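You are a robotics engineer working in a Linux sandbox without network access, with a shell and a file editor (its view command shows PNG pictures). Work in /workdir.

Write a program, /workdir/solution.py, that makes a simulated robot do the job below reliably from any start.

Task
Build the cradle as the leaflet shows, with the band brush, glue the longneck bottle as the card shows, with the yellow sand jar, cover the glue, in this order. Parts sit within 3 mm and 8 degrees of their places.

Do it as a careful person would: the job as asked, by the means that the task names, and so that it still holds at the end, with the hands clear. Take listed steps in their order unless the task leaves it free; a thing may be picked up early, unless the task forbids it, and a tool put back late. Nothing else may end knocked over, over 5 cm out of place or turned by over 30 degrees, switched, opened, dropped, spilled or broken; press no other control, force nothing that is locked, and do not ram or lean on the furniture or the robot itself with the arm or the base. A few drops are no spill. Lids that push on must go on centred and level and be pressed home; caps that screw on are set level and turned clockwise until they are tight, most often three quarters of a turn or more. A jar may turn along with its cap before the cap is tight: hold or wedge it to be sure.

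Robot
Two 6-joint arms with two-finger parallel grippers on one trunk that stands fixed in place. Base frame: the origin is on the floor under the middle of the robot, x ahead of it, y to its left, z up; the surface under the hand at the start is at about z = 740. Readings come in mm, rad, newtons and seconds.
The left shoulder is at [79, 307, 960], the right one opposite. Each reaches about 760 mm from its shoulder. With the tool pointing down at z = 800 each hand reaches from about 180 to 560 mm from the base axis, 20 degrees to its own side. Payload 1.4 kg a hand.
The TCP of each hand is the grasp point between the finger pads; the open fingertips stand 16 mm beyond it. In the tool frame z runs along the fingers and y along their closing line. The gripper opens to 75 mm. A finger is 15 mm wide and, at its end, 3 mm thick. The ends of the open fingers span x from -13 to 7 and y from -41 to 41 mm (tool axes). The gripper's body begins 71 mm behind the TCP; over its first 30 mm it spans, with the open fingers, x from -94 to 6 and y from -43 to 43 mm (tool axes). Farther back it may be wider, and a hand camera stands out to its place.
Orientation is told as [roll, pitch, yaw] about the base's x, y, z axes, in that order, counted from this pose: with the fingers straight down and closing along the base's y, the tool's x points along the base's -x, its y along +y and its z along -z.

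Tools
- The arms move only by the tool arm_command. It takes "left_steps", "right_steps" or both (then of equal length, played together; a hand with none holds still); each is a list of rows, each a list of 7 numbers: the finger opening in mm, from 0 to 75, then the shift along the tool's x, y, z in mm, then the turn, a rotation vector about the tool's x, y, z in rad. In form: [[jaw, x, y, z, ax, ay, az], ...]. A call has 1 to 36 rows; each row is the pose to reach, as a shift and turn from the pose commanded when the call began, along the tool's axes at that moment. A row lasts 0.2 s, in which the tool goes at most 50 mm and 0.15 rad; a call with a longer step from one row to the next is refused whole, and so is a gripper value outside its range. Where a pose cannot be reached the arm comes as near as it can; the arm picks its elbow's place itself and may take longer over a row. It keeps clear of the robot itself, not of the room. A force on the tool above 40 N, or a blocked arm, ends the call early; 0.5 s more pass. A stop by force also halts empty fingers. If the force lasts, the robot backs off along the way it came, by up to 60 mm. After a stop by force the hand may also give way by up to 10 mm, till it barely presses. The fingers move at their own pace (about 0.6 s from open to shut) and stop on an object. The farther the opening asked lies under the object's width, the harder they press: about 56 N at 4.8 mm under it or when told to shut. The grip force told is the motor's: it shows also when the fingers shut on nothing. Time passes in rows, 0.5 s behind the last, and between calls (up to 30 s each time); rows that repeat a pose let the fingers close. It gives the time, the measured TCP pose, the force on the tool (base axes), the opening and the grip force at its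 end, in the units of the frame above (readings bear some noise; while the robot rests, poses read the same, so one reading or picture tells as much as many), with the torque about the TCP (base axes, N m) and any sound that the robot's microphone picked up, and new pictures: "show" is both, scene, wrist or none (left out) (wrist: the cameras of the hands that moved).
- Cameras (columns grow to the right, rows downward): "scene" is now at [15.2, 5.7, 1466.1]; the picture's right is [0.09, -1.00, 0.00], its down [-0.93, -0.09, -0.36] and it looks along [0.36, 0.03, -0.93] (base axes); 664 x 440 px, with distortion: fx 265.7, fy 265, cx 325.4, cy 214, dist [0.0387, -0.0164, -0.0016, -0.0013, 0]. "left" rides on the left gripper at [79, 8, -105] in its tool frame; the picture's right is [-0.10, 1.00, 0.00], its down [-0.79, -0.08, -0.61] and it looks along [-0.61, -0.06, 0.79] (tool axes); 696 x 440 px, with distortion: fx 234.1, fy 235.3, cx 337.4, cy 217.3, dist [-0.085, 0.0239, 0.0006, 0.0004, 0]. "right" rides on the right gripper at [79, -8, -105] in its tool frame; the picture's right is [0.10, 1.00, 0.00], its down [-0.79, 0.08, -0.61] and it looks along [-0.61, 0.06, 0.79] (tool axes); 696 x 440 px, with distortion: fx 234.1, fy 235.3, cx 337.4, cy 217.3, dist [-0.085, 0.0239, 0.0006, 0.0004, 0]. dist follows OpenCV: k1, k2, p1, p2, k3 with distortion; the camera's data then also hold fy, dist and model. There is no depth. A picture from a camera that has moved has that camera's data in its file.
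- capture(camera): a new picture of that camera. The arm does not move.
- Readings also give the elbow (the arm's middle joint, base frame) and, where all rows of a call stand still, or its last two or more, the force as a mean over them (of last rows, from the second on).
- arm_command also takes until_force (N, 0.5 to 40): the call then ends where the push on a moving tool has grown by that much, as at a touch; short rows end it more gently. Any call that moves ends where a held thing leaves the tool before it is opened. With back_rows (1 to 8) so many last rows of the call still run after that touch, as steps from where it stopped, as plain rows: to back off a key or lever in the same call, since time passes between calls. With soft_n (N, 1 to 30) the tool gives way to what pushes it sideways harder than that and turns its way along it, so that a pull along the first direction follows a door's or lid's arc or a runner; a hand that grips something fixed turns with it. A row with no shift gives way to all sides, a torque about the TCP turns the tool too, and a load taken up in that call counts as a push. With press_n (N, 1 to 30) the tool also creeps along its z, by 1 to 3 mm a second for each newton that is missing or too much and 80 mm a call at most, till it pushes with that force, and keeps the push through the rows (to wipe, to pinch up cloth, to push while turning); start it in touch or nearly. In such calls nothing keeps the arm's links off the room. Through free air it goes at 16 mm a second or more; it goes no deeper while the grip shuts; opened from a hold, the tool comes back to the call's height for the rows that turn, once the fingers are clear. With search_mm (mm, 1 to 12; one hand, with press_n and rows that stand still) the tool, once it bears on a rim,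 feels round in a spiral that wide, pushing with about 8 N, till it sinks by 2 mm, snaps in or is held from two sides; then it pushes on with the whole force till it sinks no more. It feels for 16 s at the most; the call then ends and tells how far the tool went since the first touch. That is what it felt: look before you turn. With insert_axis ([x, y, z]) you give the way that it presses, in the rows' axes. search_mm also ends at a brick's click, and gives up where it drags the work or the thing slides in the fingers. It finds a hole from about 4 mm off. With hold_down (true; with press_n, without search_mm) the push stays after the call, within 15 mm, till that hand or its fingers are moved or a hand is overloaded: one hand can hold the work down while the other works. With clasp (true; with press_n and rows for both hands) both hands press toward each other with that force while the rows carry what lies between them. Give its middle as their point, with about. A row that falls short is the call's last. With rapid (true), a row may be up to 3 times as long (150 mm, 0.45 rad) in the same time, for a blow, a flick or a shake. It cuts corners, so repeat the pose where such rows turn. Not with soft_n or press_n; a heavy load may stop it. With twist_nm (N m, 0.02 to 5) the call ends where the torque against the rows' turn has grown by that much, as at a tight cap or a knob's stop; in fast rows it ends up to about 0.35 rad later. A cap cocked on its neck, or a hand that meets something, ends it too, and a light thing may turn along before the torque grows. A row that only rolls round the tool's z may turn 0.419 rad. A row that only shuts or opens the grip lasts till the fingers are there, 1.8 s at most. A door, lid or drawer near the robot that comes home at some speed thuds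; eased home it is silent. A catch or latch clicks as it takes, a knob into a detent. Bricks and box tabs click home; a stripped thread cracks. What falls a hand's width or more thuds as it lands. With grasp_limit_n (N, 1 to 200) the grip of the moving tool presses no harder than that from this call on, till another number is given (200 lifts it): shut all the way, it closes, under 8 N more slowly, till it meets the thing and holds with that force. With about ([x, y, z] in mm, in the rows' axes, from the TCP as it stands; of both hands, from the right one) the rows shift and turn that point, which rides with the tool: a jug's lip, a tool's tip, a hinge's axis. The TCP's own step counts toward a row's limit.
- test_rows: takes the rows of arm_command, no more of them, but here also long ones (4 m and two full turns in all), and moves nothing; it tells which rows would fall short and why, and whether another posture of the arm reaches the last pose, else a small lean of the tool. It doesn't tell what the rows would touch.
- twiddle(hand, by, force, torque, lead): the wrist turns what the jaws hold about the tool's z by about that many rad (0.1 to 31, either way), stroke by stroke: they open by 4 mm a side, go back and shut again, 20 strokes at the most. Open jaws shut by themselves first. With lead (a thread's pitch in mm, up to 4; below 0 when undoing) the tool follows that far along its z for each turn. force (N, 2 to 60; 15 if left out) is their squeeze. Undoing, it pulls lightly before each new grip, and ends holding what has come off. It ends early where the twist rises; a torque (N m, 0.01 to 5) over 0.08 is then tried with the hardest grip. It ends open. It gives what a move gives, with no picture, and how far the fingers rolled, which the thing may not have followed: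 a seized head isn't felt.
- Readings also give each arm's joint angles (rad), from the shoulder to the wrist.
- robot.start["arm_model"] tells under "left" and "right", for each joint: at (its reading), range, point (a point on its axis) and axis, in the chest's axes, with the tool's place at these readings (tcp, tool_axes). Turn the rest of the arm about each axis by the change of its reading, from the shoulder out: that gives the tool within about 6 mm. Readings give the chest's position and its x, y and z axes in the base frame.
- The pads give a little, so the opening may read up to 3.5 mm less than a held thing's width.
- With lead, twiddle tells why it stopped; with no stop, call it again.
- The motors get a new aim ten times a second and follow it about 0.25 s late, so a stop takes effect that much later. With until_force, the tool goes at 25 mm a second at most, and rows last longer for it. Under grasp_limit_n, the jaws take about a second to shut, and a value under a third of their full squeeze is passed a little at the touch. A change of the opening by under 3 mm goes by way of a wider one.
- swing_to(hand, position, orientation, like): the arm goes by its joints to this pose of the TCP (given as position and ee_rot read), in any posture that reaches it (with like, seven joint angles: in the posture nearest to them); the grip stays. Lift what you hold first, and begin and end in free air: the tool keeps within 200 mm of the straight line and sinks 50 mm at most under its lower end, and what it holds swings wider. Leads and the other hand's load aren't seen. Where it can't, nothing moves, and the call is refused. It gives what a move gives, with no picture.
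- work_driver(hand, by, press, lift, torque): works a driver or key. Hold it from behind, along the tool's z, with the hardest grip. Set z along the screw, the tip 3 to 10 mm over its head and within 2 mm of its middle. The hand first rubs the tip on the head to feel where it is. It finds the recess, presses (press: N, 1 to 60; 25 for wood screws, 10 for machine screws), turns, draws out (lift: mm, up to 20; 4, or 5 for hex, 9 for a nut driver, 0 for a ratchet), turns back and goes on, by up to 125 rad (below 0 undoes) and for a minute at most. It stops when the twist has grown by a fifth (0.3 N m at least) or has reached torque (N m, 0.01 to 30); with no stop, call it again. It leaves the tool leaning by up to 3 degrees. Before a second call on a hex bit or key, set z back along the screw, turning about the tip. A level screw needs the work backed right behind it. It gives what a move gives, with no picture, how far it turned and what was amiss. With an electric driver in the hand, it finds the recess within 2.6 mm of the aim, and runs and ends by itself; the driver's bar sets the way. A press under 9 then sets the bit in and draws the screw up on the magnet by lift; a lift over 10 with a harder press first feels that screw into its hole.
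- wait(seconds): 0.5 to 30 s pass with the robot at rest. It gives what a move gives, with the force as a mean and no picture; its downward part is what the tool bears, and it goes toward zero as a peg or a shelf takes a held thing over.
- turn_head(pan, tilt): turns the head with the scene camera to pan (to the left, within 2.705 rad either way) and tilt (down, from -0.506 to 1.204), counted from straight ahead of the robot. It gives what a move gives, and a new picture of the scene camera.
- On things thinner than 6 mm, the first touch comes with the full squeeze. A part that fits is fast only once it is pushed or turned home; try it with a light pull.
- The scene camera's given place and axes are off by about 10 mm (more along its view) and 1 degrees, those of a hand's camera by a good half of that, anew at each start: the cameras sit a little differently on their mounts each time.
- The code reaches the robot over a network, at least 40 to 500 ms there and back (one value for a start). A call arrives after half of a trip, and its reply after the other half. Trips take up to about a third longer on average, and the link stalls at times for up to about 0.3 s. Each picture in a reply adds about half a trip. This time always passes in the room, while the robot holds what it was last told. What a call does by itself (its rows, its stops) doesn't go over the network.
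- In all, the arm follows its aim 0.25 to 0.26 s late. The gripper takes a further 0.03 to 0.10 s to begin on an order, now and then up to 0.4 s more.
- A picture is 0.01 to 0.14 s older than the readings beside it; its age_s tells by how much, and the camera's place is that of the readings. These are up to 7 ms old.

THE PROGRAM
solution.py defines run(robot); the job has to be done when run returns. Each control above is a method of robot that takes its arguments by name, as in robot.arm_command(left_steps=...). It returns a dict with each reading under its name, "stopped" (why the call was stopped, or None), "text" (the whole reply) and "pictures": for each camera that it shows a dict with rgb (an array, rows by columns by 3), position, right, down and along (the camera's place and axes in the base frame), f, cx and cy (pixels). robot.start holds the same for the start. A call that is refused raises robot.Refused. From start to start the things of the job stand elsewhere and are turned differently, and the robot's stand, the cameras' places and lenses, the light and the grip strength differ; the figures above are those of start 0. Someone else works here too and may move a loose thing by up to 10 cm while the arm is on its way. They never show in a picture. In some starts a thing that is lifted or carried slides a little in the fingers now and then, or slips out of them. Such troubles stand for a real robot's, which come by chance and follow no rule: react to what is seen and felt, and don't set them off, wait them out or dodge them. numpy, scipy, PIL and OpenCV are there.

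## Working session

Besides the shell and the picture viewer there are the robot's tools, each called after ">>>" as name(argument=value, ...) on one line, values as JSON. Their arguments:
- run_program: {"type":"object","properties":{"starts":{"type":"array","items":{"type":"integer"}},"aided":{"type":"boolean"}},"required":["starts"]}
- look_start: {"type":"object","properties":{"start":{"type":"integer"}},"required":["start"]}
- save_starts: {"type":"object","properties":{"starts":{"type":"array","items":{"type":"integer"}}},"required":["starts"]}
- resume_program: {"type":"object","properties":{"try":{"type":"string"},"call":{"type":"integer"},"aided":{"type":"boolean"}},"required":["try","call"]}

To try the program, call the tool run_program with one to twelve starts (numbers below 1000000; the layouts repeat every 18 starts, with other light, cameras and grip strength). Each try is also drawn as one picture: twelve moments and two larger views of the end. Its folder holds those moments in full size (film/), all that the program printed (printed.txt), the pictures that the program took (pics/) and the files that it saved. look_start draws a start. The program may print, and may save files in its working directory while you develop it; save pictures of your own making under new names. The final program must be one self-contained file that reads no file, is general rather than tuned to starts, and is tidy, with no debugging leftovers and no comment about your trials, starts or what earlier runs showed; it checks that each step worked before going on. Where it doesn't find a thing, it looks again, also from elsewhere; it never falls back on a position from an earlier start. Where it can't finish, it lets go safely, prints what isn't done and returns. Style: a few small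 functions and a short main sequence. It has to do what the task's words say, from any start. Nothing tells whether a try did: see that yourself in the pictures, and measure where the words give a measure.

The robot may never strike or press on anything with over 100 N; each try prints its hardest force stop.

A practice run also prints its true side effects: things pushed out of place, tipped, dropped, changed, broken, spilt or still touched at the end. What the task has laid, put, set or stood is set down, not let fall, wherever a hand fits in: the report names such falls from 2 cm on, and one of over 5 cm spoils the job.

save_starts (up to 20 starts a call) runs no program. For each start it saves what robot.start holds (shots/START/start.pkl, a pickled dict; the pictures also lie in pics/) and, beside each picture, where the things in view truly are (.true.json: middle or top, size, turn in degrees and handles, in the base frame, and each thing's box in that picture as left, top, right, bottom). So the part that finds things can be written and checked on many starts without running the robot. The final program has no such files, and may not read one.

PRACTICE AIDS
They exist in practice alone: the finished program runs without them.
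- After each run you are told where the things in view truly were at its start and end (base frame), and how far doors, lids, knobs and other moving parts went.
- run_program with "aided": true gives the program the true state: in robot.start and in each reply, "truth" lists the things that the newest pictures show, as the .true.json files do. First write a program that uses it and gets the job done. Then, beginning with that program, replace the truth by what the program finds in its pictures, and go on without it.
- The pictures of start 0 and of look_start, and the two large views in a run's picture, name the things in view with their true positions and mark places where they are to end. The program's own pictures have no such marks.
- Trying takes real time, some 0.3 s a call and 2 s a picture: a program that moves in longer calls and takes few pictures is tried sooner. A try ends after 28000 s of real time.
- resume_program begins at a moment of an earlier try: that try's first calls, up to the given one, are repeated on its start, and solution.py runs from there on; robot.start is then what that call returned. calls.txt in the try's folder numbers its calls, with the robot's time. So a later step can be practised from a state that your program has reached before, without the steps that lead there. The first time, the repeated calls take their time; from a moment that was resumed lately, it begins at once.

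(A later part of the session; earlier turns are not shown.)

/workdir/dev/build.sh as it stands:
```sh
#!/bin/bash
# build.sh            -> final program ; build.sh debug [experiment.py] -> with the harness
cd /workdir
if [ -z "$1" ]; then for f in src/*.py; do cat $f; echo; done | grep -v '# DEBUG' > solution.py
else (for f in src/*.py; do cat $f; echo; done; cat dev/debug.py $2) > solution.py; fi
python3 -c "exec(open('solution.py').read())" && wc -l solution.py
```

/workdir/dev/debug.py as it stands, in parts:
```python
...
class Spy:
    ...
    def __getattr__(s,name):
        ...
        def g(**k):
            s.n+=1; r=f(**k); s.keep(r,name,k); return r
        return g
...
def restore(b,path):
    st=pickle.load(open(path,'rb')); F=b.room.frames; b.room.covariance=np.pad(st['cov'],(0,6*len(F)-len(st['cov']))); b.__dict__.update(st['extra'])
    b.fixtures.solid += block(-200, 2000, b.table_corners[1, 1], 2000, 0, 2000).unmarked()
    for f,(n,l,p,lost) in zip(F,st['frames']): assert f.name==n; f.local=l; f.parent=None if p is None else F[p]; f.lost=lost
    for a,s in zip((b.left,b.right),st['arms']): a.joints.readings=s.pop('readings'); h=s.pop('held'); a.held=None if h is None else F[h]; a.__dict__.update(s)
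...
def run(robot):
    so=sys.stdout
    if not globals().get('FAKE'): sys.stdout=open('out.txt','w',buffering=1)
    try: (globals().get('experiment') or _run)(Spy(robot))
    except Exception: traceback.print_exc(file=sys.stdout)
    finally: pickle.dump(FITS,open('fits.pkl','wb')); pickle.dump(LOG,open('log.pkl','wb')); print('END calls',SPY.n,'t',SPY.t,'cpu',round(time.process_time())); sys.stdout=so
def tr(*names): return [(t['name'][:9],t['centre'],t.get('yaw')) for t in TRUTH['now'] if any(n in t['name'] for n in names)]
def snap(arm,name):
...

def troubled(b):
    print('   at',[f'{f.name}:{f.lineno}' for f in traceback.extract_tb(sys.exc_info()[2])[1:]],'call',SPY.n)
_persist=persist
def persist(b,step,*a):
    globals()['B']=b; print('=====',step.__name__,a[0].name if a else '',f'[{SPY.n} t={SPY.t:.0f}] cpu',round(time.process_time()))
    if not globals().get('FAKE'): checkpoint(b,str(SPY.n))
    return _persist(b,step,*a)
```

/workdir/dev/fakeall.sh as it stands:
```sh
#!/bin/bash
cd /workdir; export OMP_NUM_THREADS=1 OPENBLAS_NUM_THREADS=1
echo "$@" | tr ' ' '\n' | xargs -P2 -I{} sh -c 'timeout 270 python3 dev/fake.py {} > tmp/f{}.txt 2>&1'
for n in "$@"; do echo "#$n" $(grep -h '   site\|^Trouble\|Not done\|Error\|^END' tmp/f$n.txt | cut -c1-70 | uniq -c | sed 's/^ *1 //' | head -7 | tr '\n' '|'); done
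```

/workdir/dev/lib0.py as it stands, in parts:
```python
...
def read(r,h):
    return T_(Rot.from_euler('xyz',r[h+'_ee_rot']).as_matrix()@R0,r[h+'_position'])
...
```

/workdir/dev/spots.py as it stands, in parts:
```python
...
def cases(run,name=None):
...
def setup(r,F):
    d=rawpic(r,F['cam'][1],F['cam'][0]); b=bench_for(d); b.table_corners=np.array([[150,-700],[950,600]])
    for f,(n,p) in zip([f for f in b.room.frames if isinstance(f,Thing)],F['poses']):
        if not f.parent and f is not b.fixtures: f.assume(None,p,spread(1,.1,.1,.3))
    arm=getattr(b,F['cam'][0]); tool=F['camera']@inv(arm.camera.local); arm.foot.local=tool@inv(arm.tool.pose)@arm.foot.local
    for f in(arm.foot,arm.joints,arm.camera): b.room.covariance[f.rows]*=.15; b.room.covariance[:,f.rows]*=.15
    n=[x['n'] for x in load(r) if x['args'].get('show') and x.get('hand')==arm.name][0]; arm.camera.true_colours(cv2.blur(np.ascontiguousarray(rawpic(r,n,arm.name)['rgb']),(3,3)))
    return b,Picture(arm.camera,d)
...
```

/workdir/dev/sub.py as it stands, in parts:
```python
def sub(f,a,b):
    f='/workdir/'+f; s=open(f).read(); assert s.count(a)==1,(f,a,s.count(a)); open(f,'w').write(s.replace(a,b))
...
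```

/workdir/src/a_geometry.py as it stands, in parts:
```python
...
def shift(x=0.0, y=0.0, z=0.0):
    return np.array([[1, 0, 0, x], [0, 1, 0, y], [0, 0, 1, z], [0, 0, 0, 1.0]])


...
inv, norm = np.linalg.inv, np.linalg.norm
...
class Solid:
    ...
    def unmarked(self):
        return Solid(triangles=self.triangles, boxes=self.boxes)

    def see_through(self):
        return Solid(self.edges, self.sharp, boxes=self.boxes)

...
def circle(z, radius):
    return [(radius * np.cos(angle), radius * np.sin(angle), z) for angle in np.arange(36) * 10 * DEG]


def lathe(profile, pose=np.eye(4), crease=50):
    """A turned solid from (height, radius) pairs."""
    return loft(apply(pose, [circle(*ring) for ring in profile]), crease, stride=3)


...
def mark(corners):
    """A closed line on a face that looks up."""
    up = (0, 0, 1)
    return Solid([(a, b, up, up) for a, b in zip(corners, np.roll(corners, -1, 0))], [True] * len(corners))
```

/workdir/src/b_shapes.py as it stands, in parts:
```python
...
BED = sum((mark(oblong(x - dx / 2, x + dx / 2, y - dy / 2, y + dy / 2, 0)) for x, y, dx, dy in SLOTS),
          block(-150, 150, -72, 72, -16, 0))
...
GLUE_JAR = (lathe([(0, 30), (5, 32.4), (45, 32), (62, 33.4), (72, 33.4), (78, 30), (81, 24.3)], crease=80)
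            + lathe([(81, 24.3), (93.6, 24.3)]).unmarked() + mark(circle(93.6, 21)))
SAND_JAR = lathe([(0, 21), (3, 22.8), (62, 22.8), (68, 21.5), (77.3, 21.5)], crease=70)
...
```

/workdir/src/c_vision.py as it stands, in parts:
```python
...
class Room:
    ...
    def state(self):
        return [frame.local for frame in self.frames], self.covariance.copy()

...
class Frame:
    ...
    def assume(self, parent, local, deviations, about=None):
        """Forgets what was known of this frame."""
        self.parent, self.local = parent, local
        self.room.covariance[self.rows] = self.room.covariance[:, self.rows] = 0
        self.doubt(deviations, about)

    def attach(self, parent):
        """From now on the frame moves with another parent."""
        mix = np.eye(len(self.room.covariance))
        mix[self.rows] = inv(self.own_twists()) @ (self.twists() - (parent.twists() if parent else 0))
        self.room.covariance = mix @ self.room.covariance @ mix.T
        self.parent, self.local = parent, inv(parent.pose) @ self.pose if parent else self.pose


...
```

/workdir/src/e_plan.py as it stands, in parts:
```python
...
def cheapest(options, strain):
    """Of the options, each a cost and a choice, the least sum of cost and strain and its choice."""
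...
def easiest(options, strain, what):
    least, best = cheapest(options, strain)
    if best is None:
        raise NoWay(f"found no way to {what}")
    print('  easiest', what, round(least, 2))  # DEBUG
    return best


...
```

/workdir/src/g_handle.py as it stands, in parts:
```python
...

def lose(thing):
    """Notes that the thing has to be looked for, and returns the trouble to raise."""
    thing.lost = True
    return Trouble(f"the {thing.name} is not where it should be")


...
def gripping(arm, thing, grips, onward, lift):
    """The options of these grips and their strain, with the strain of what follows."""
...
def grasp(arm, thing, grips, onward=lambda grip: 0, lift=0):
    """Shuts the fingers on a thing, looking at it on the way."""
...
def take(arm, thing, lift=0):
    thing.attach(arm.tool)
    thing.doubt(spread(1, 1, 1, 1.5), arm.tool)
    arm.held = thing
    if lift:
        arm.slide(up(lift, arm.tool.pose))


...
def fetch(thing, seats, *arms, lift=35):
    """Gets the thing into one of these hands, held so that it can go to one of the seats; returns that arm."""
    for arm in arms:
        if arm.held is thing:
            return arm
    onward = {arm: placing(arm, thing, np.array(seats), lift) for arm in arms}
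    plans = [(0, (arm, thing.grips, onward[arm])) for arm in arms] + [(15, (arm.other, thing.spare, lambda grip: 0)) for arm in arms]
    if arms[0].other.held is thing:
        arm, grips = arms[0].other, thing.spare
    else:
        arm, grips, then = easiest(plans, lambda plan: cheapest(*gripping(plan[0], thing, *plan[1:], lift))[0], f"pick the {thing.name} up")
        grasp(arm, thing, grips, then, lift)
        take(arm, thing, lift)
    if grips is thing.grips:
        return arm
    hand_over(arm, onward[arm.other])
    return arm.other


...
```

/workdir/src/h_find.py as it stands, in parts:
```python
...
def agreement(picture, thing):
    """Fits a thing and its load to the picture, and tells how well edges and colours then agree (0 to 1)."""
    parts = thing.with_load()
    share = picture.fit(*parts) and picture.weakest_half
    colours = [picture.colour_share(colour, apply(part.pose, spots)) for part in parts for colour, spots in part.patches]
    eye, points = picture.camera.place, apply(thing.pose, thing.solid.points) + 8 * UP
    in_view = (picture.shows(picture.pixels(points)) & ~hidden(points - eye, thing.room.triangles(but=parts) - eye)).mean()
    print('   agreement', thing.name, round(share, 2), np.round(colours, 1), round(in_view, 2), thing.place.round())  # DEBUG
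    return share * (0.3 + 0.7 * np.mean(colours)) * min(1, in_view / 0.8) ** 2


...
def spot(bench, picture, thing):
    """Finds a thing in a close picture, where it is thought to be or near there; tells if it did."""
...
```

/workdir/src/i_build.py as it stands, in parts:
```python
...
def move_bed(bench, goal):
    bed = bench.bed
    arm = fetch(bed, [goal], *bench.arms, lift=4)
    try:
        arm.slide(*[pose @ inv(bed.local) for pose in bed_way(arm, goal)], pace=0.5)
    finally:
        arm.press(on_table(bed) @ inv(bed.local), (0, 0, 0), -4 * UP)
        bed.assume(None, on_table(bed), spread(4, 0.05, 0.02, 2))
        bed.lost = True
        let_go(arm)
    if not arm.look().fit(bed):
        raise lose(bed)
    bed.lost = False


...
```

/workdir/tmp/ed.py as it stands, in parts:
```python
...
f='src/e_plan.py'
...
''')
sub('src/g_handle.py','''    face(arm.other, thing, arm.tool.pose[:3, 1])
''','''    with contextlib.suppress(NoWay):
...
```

```bash
cd /workdir && cat dev/sub.py && python3 - <<'E'
import sys; sys.path.insert(0,'dev')
from sub import *
sub('src/g_handle.py','''        arm, grips, then = easiest(plans, lambda plan: cheapest(*gripping(plan[0], thing, *plan[1:], lift))[0], f"pick the {thing.name} up")
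        grasp(arm, thing, grips, then, lift)
        take(arm, thing, lift)
''','''        plan = cheapest(plans, lambda plan: cheapest(*gripping(plan[0], thing, *plan[1:], lift))[0])[1]
        if plan is None:
            raise lose(thing, "lies where no hand can pick it up")
        arm, grips, then = plan
        grasp(arm, thing, grips, then, lift)
        take(arm, thing, 4 if thing.solid is BED else lift)
''')
sub('src/g_handle.py','''def lose(thing):''','''def lose(thing, why="is not where it should be"):''')
sub('src/g_handle.py','''f"the {thing.name} is not where it should be")''','''f"the {thing.name} {why}")''')
sub('src/i_build.py','*bench.arms, lift=4)','*bench.arms, lift=45)')
sub('dev/debug.py','''def troubled(b):
    print('   at',[f'{f.name}:{f.lineno}' for f in traceback.extract_tb(sys.exc_info()[2])[1:]],'call',SPY.n)
''','''TROUBLES=[0,0]; CAPS=dict(step=4,total=9,wall=80*60); T0=time.time()
class Abort(Exception): pass
def troubled(b):
    print('   at',[f'{f.name}:{f.lineno}' for f in traceback.extract_tb(sys.exc_info()[2])[1:]],'call',SPY.n)
    TROUBLES[0]+=1; TROUBLES[1]+=1
    if TROUBLES[0]>=CAPS['step'] or TROUBLES[1]>=CAPS['total']: print('Not done: aborted'); raise Abort()
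''')
sub('dev/debug.py','''    globals()['B']=b; print(''','''    TROUBLES[0]=0; globals()['B']=b; print(''')
sub('dev/debug.py',"""cpu',round(time.process_time()))
    if not""","""cpu',round(time.process_time()),'wall',round((time.time()-T0)/60,1))
    if not""")
sub('dev/debug.py',"""            s.n+=1; r=f(**k)""","""            if time.time()-T0>CAPS['wall']: print('Not done: wall time'); raise Abort()
            s.n+=1; r=f(**k)""")
sub('dev/debug.py',"""    except Exception: traceback""","""    except Abort: pass
    except Exception: traceback""")
sub('dev/debug.py',"""'cpu',round(time.process_time())); sys""","""'cpu',round(time.process_time()),'wall',round((time.time()-T0)/60)); sys""")
E
dev/build.sh debug && time dev/fakeall.sh 0 2 7 10
```

```text
def sub(f,a,b):
    f='/workdir/'+f; s=open(f).read(); assert s.count(a)==1,(f,a,s.count(a)); open(f,'w').write(s.replace(a,b))
def between(f,a,b,new):
    f='/workdir/'+f; s=open(f).read(); i=s.index(a); j=s.index(b,i) if b else len(s); open(f,'w').write(s[:i]+new+s[j:])
2128 solution.py
#0 site [330. 60.] 38.0 12.470760735544303 ['sand jar']|END calls 638 t 1339.5500000000031 cpu 50 wall 1|
#2 site [350. -20.] 46.0 26.5964525291465 []|END calls 617 t 1317.6000000000026 cpu 38 wall 1|
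#7 site [430. -10.] 62.0 24.708425079670832 []|END calls 632 t 1327.6500000000035 cpu 50 wall 1|
#10 site [440. 40.] 66.0 24.708425079670832 ['sand jar']|END calls 635 t 1351.7000000000037 cpu 56 wall 1|
real	1m47.203s
user	3m13.875s
sys	0m0.314s
```

```bash
cd /workdir && cat dev/st.py && time timeout 280 python3 dev/st.py 30 "bed,parts tray,bottle tray,sand jar,crank,pan,glue jar" 126 128 133 136 2>&1 | tail -40
```

```text
"python3 dev/st.py run name[,name] [starts]"
exec(open('/workdir/dev/spots.py').read())
truth_error=lambda th:''
ims=[]; rng=np.random.default_rng(0)
for name in sys.argv[2].split(','):
    o=[]; t0=time.process_time()
    for r,nm,F,T,l in cases(int(sys.argv[1]),name):
        if len(sys.argv)>3 and r.split(':')[1] not in sys.argv[3:]: continue
        b,p=setup(r,F); th=min([f for f in b.room.frames if f.name==nm],key=lambda f:norm(f.place-p.camera.place)); th.attach(None); th.local=shift(*rng.normal(size=2)*4)@th.local; s=io.StringIO()
        with contextlib.redirect_stdout(s): ok=spot(b,p,th)
        sc=float(s.getvalue().split('spot '+nm)[1].split()[0]); E=[apply(th.pose,CENTRE[nm])-t['centre'] for t in T if t['name']==NAMES[nm]]
        e=min(E,key=norm) if E else np.full(3,999); o.append(f"{r.split(':')[1]}:{int(sc*100)}{'' if ok else '!'}/{norm(e[:2]):.0f}/{e[2]:.0f}")
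        if sc<.6 or norm(e)>25: ims.append(tile(p,th,64,2,o[-1]))
    print(name,*o,'cpu',round((time.process_time()-t0)/len(o),1))
if ims: sheet(ims[:24],6,os.environ.get('OUT','/workdir/tmp/v.png'))
bed 126:75/6/-0 126:77/2/-0 126:71/3/-0 126:82/1/-0 126:62/4/0 126:67/5/0 126:55/5/0 128:70/20/-0 133:92/15/0 136:73/3/0 136:91/4/0 136:60/7/-0 cpu 1.7
parts tray 126:38/7/0 128:42/21/0 133:50/7/0 136:48/3/-0 136:49/5/-0 136:38/7/0 cpu 2.3
bottle tray 126:50/4/0 128:47/20/0 133:48/8/0 136:56/7/0 136:53/5/-0 136:59/5/-0 cpu 2.2
sand jar 126:76/1/0 126:80/5/2 128:89/16/0 133:81/9/-0 136:89/8/0 136:89/8/0 136:84/8/0 cpu 1.4
crank 126:80/3/-0 128:79/25/1 133:72/7/-1 136:56/12/-3 136:35!/817/-4 136:35!/764/-14 136:35!/794/-4 136:35!/458/-9 136:35!/859/-9 136:35!/180/-4 136:35!/483/1 136:35!/521/-0 136:35!/812/-4 136:56/11/-4 136:35!/835/6 136:35!/761/-13 cpu 3.2
pan 126:77/5/4 128:91/19/4 133:73/11/3 136:90/5/3 cpu 1.1
glue jar 126:36/4/-0 128:68/19/0 133:63/7/0 136:62/11/0 136:35!/620/0 136:35!/304/0 136:35!/457/0 136:35!/640/0 136:65/11/0 136:64/11/0 cpu 1.1
real	1m29.889s
user	2m3.145s
sys	0m1.437s
```

```bash
cd /workdir && cat > tmp/st2.py <<'E'
exec(open('/workdir/dev/spots.py').read())
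truth_error=lambda th:''
rng=np.random.default_rng(0); ims=[]
for name in sys.argv[2].split(','):
    seen=set()
    for r,nm,F,T,l in cases(int(sys.argv[1]),name):
        if r in seen: continue
        seen.add(r)
        b,p=setup(r,F); th=min([f for f in b.room.frames if f.name==nm],key=lambda f:norm(f.place-p.camera.place)); th.attach(None); th.local=shift(*rng.normal(size=2)*4)@th.local; s=io.StringIO()
        with contextlib.redirect_stdout(s): ok=spot(b,p,th)
        sc=float(s.getvalue().split('spot '+nm)[1].split()[0])
        s=io.StringIO()
        with contextlib.redirect_stdout(s): agreement(p,th)
        print(r,sc,s.getvalue().strip()[10:])
E
timeout 280 python3 tmp/st2.py 30 "parts tray,bottle tray,glue jar" 2>&1 | tail -40
```

```text
30:126 0.37 parts tray 0.69 [0.6 0.4 1.  0.8 0.8 0.6 0.8 0.6] 0.66 [332. 413. 740.]
30:128 0.43 parts tray 0.72 [0.8 1.  1.  0.8 0.8 0.9 0.8 0.5] 0.67 [368. 378. 740.]
30:129 0.37 parts tray 0.7 [0.4 0.  1.  0.6 0.6 0.8 0.8 0.9] 0.67 [333. 379. 740.]
30:130 0.52 parts tray 0.73 [0.6 1.  1.  0.9 1.  1.  1.  0.8] 0.69 [369. 286. 740.]
30:133 0.51 parts tray 0.76 [0.7 1.  1.  1.  1.  1.  1.  0.8] 0.67 [493. 323. 740.]
30:134 0.35 parts tray 0.81 [0.8 0.  0.5 1.  1.  1.  1.  0.5] 0.57 [400. 194. 740.]
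30:135 0.46 parts tray 0.77 [0.7 1.  1.  1.  1.  1.  0.  0.5] 0.67 [475. 432. 740.]
30:136 0.5 parts tray 0.79 [0.6 1.  1.  0.9 1.  1.  0.4 0.4] 0.69 [464. 378. 740.]
30:137 0.35 parts tray 0.69 [0.6 1.  1.  1.  1.  1.  0.  0.6] 0.62 [475. 382. 740.]
30:138 0.41 parts tray 0.79 [0.6 0.  1.  1.  0.8 0.8 1.  0.6] 0.64 [466. 374. 740.]
30:141 0.45 parts tray 0.74 [0.4 1.  1.  1.  1.  1.  0.9 0.7] 0.66 [476. 224. 740.]
30:142 0.41 parts tray 0.72 [0.6 0.  1.  1.  1.  0.9 1.  0.7] 0.66 [326. 344. 740.]
30:126 0.48 bottle tray 0.7 [0.8 0.8 1. ] 0.7 [ 388. -196.  740.]
30:128 0.48 bottle tray 0.73 [0.8 0.8 1. ] 0.68 [ 445. -252.  740.]
30:129 0.49 bottle tray 0.68 [1.  0.8 1. ] 0.68 [ 409. -259.  740.]
30:130 0.38 bottle tray 0.65 [0.8 0.8 1. ] 0.63 [ 458. -356.  740.]
30:133 0.49 bottle tray 0.73 [0.7 1.  1. ] 0.69 [ 545. -335.  740.]
30:134 0.68 bottle tray 0.71 [1.  0.8 1. ] 0.79 [ 498. -446.  740.]
30:135 0.52 bottle tray 0.58 [0.8 0.8 1. ] 0.88 [ 569. -205.  740.]
30:136 0.58 bottle tray 0.59 [1.  0.9 1. ] 0.96 [ 551. -257.  740.]
30:137 0.47 bottle tray 0.73 [0.8 1.  1. ] 0.66 [ 548. -253.  740.]
30:138 0.55 bottle tray 0.68 [0.9 0.9 1. ] 0.73 [ 553. -261.  740.]
30:141 0.67 bottle tray 0.72 [1.  0.6 1. ] 0.91 [ 569. -418.  740.]
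30:142 0.55 bottle tray 0.7 [0.8 0.8 1. ] 0.73 [ 411. -249.  740.]
30:126 0.35 glue jar 0.37 [1.] 1.0 [ 214. -252.  740.]
30:128 0.69 glue jar 0.7 [1.] 1.0 [ 295. -309.  740.]
30:129 0.55 glue jar 0.52 [0.9] 1.0 [ 227. -334.  740.]
30:130 0.48 glue jar 0.55 [1.] 1.0 [ 285. -432.  740.]
30:133 0.61 glue jar 0.62 [1.] 1.0 [ 383. -387.  740.]
30:134 0.35 glue jar 0.0 [0.4] 1.0 [306. 104. 740.]
30:135 0.54 glue jar 0.59 [0.9] 1.0 [ 393. -303.  740.]
30:136 0.62 glue jar 0.63 [1.] 1.0 [ 404. -285.  740.]
30:137 0.58 glue jar 0.58 [1.] 1.0 [ 399. -352.  740.]
30:138 0.62 glue jar 0.6 [1.] 1.0 [ 396. -294.  740.]
30:141 0.69 glue jar 0.68 [1.] 1.0 [ 368. -487.  740.]
30:142 0.59 glue jar 0.65 [0.8] 1.0 [ 219. -305.  740.]
```

```bash
cd /workdir && python3 - <<'E'
import sys; sys.path.insert(0,'dev')
from sub import *
sub('src/h_find.py','min(1, in_view / 0.8) ** 2','min(1, in_view / (0.5 if parts[1:] else 0.8)) ** 2')
E
dev/build.sh debug; cat dev/spots.py | head -30; timeout 280 python3 dev/st.py 30 "glue jar" 126 130 129 135; timeout 280 python3 tmp/st2.py 30 "parts tray" | cut -c1-14 | tr '\n' ' '
```

```text
2128 solution.py
"""all close looks of runs: cases for spot()"""
exec(open('/workdir/dev/ft.py').read().split("if __name__")[0])
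import io
def cases(run,name=None):
    for d in sorted(glob.glob(f'/workdir/runs/{run:03d}_*')):
        r=f"{run}:{d.split('start')[1]}"; L=lines(r); FS=pickle.load(open(d+'/fits.pkl','rb')); LOGS={x['n']:x for x in load(r)}
        for i,l in enumerate(L):
            if l.startswith('   spot '+(name or '')):
                nm=re.match(r'   spot ([a-z ]+) ',l)[1]; j=i-1
                while L[j].startswith(('   agreement','  fit')): j-=1
                ids=[int(re.match(r'  fit(\d+)',x)[1]) for x in L[j+1:i] if x.startswith('  fit')]
                ids=[k for k in ids if FS[k]['cam']==FS[ids[-1]]['cam']]
                yield r,nm,FS[ids[0]],LOGS[FS[ids[0]]['cam'][1]].get('truth',[]),l
def setup(r,F):
    d=rawpic(r,F['cam'][1],F['cam'][0]); b=bench_for(d); b.table_corners=np.array([[150,-700],[950,600]])
    for f,(n,p) in zip([f for f in b.room.frames if isinstance(f,Thing)],F['poses']):
        if not f.parent and f is not b.fixtures: f.assume(None,p,spread(1,.1,.1,.3))
    arm=getattr(b,F['cam'][0]); tool=F['camera']@inv(arm.camera.local); arm.foot.local=tool@inv(arm.tool.pose)@arm.foot.local
    for f in(arm.foot,arm.joints,arm.camera): b.room.covariance[f.rows]*=.15; b.room.covariance[:,f.rows]*=.15
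    n=[x['n'] for x in load(r) if x['args'].get('show') and x.get('hand')==arm.name][0]; arm.camera.true_colours(cv2.blur(np.ascontiguousarray(rawpic(r,n,arm.name)['rgb']),(3,3)))
    return b,Picture(arm.camera,d)
def thing_of(b,name): return [f for f in b.room.frames if f.name==name][0]
def tile(p,th,half=60,s=2.5,label='',centre=None,marks=True):
    u,v=p.pixels(centre if centre is not None else apply(th.pose,CENTRE[th.name])); u=int(np.clip(u,half,696-half)); v=int(np.clip(v,half,440-half))
    im=prep(p.rgb,s,False,[u-half,v-half,u+half,v+half])
    if marks:
        for q in p.pixels(apply(th.pose,p.outlines([th])[0][1])): cv2.circle(im,tuple(np.int32((q+.5-(u-half,v-half))*s)),0,(255,0,255),-1)
    im=np.ascontiguousarray(im[::-1,::-1]); cv2.putText(im,label,(3,14),0,.5,(0,255,255),1); return im
glue jar 126:38/3/0 129:57/4/0 130:52/7/0 135:57/9/0 cpu 1.3
30:126 0.55 pa 30:128 0.62 pa 30:129 0.53 pa 30:130 0.69 pa 30:133 0.72 pa 30:134 0.66 pa 30:135 0.65 pa 30:136 0.67 pa 30:137 0.6 par 30:138 0.63 pa 30:141 0.68 pa 30:142 0.6 par 
```

View /workdir/tmp/v.png

```text
The path /workdir/tmp/v.png does not exist. Please provide a valid path.
```

```bash
cd /workdir && ls -la tmp/v.png; cat dev/lib.py | head -40
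```

```text
import sys; sys.path.insert(0,'/workdir/dev')
from view import *
import json
exec(''.join(open(f).read()+'\n' for f in sorted(glob.glob('/workdir/src/*.py'))))
np.set_printoptions(suppress=True,precision=1,linewidth=200)
def fitpic(r,i,s=1,crop=None): return prep(cv2.imread(f'{rundir(r)}/fit{i:03d}.jpg')[:,:,::-1],s/2,False,crop and [2*c for c in crop],i)
def snappic(r,n,s=1,crop=None): return prep(cv2.imread(f'{rundir(r)}/{n}.png')[:,:,::-1],s,False,crop,n)
def rawpic(r,n,cam):
    calls=[x['n'] for x in load(r) if x['args'].get('show') or x['call'] in('turn_head','capture')]
    nums=sorted({int(os.path.basename(f).split('_')[0]) for f in glob.glob(rundir(r)+'/pics/*.png')})
    n=nums[len(nums)-len(calls)+calls.index(n)]
    d=json.load(open(f'{rundir(r)}/pics/{n:03d}_{cam}.json')); d['rgb']=cv2.imread(f'{rundir(r)}/pics/{n:03d}_{cam}.png')[:,:,::-1]; return d

def fitdata(r,i):
    F=pickle.load(open(rundir(r)+'/fits.pkl','rb'))[i]; d=rawpic(r,F['cam'][1],F['cam'][0]); return F,d,dict(F['poses'])
def unwrap(r,i,s=3):
    "rows: crank roll at which this line is on top (0..360), columns: length 140..195"
    F,d,P=fitdata(r,i); xs=np.arange(140,195,1/s); th=np.arange(0,360,1.)*DEG; X,T=np.meshgrid(xs,th); R=np.interp(X,(142,152,162,184.7,208),(20.7,18,17,15.2,13.2))
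    N=np.stack([0*T,np.sin(T),np.cos(T)],-1); V=inv(F['camera'])@P['bottle']; Q=apply(V,N*R[...,None]+X[...,None]*[1,0,0]); c=-(unit(Q)*(N@V[:3,:3].T)).sum(2)
    uv=proj(d,Q).astype(np.float32); return cv2.remap(np.ascontiguousarray(d['rgb'][:,:,::-1]),uv[...,0],uv[...,1],cv2.INTER_CUBIC),c
def coat(r,L):
    U=[unwrap(r,i) for i in L]; k=np.argmax([c.mean(1) for _,c in U],0); im=np.array([U[j][0][n]*(U[j][1][n].mean()>.3) for n,j in enumerate(k)],np.uint8)
    for t in range(0,360,30): cv2.putText(im,str(t),(0,t+8),0,.3,(0,255,255))
    return im
import re
def lines(r): return open(rundir(r)+'/out.txt').read().split('\n')
def bestfit(r,name,k=0):
    "fit number of the best candidate before the k-th spot line of this thing"
    L=lines(r); i=[n for n,l in enumerate(L) if l.startswith('   spot '+name)][k]; c=[]
    for j in range(i-1,0,-1):
        if not L[j].startswith(('   agreement','  fit')): break
        if L[j].startswith('   agreement'): c.append((float(L[j].split(name)[1].split()[0]),int(re.match(r'  fit(\d+)',L[j-1])[1]),L[j]))
    print(r,max(c)); return max(c)[1]
def around(r,i,name,half=70,s=2,raw=False):
    F,d,P=fitdata(r,i); c={'glue jar':(0,0,50),'crank':(37,12,0),'bottle':(200,0,0),'cheek':(0,0,15)}.get(name,(0,0,10))
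    Q=[apply(inv(F['camera'])@p,c) for n,p in F['poses'] if n==name]; u,v=np.array(d['rgb'].shape[1::-1])-proj(d,min(Q,key=norm))
    u=int(np.clip(u,half,696-half)); v=int(np.clip(v,half,440-half)); crop=[u-half,v-half,u+half,v+half]
    return prep(d['rgb'],s,True,crop,i) if raw else fitpic(r,i,s,crop)ls: cannot access 'tmp/v.png': No such file or directory
```

```bash
cd /workdir && grep -n "def sheet" -A10 dev/view.py; echo OUT=$OUT; timeout 280 python3 dev/st.py 30 "glue jar" 126 130 129 135; ls -la tmp/*.png | tail -3; df -h /workdir | tail -1
```

```text
10:def sheet(ims,cols,path='/workdir/tmp/v.png'):
11-    h=max(i.shape[0] for i in ims); w=max(i.shape[1] for i in ims)
12-    rows=-(-len(ims)//cols); out=np.zeros((rows*h,cols*w,3),np.uint8)
13-    for k,i in enumerate(ims): out[k//cols*h:k//cols*h+i.shape[0],k%cols*w:k%cols*w+i.shape[1]]=i
14-    cv2.imwrite(path,out)
15-def prep(rgb,s=1,flip=True,crop=None,label=None):
16-    im=rgb[:,:,::-1]
17-    if flip: im=im[::-1,::-1]
18-    if crop: im=im[crop[1]:crop[3],crop[0]:crop[2]]
19-    im=cv2.resize(np.ascontiguousarray(im),None,fx=s,fy=s,interpolation=cv2.INTER_CUBIC if s>1 else cv2.INTER_AREA)
20-    if label is not None: cv2.putText(im,str(label),(5,20),0,.7,(0,255,255),2)
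OUT=
glue jar 126:38/3/0 129:57/4/0 130:52/7/0 135:57/9/0 cpu 1.4
-rw-r--r-- 1 agent agent  308147 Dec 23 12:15 tmp/v.png
-rw-r--r-- 1 agent agent 1204238 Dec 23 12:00 tmp/v2.png
-rw-r--r-- 1 agent agent 2654674 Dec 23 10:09 tmp/w.png
/dev/vda        252G  5.2G   76G   7% /
```

View /workdir/tmp/v.png

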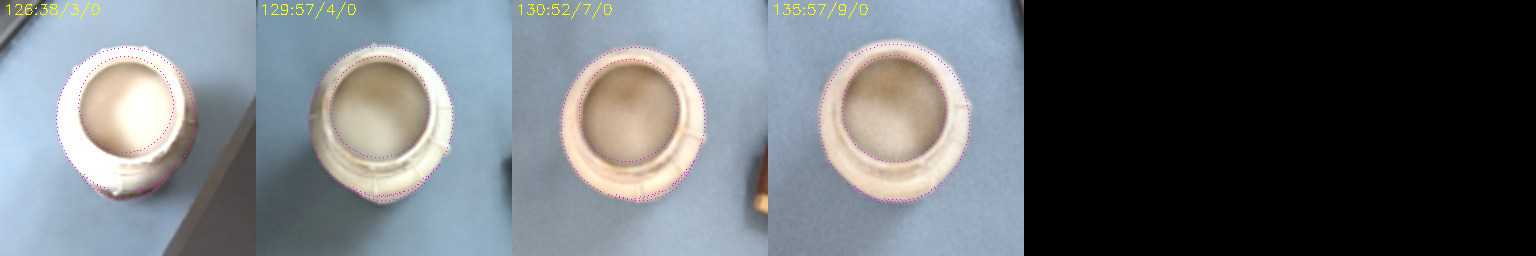

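```bash
cd /workdir && cat > tmp/st3.py <<'E'
exec(open('/workdir/dev/spots.py').read())
truth_error=lambda th:''
C=[]; seen=set()
for r,nm,F,T,l in cases(30,'glue jar'):
    if r in seen or r=='30:134': continue
    seen.add(r); b,p=setup(r,F); th=b.glue_jar
    with contextlib.redirect_stdout(io.StringIO()): spot(b,p,th)
    C.append((r,F,th.pose))
S=[(setup(r,F),P) for r,F,P in C]
for z,rad in [(93.6,21),(91,21),(91,21.7),(88,21),(88,21.7),(88,22.3),(85,21.7),(85,22.3),(82,22.3)]:
    o=[]
    for (b,p),P in S:
        th=b.glue_jar; st=b.room.state()
        th.solid=(lathe([(0, 30), (5, 32.4), (45, 32), (62, 33.4), (72, 33.4), (78, 30), (81, 24.3)], crease=80)+ lathe([(81, 24.3), (93.6, 24.3)]).unmarked().see_through() + mark(circle(z, rad)))
        th.assume(None,P,th.slack)
        with contextlib.redirect_stdout(io.StringIO()): o.append(agreement(p,th))
        b.room.restore(st)
    print(z,rad,np.round(np.mean(o),2),(100*np.array(o)).astype(int))
E
timeout 280 python3 tmp/st3.py
```

```text
93.6 21 0.57 [48 66 51 48 64 51 60 53 61 67 52]
91 21 0.59 [51 59 61 51 62 58 62 56 63 64 52]
91 21.7 0.71 [46 77 66 66 82 72 80 75 63 72 73]
88 21 0.59 [52 63 56 50 64 48 62 55 72 65 53]
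88 21.7 0.74 [60 73 67 63 89 74 85 61 83 80 78]
88 22.3 0.72 [47 81 63 67 80 64 75 83 70 83 68]
85 21.7 0.73 [63 77 65 61 88 66 81 53 79 86 76]
85 22.3 0.77 [53 75 69 72 95 67 89 89 74 82 77]
82 22.3 0.78 [63 82 66 71 95 66 87 89 69 86 74]
```

```bash
cd /workdir && python3 - <<'E'
import sys; sys.path.insert(0,'dev')
from sub import *
sub('src/b_shapes.py','.unmarked() + mark(circle(93.6, 21)))','.unmarked().see_through() + mark(circle(83, 22.3)))')
E
dev/build.sh debug; python3 dev/st.py 30 "glue jar" 126 128 130 129 133 135 137 138 141 142 134; time dev/fakeall.sh 1 3 4 5 6 8 9 11
```

```text
2128 solution.py
glue jar 126:68/4/0 128:86/18/0 129:71/5/0 130:78/8/0 133:95/6/0 134:35!/632/0 134:35!/694/0 134:35!/140/0 134:35!/221/0 134:50/10/0 135:75/8/0 137:95/7/0 138:73/5/0 141:90/6/0 142:79/5/0 cpu 1.2
#1 site [410. 40.] 58.00000000000001 36.921804430595245 []|END calls 622 t 1341.350000000004 cpu 48 wall 1|
#3 site [340. 60.] 62.0 23.755908550576862 []|END calls 614 t 1307.3500000000026 cpu 47 wall 1|
#4 site [390. -50.] 54.0 27.3721353762579 []|END calls 616 t 1331.450000000004 cpu 44 wall 1|
#5 site [390. 30.] 54.0 25.214452437772678 []|END calls 615 t 1292.300000000003 cpu 43 wall 1|
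#6 site [390. 20.] 58.00000000000001 28.029405399884666 []|END calls 616 t 1308.6500000000026 cpu 47 wall 1|
#8 site [ 390. -140.] 58.00000000000001 29.708425079670832 ['sand jar'|END calls 670 t 1386.7500000000039 cpu 58 wall 1|
#9 site [440. 50.] 62.0 29.708425079670832 []|END calls 635 t 1347.9000000000044 cpu 47 wall 1|
#11 site [420. 20.] 58.00000000000001 27.708425079670832 []|END calls 622 t 1334.7500000000032 cpu 51 wall 1|
real	3m22.876s
user	6m25.337s
sys	0m0.703s
```

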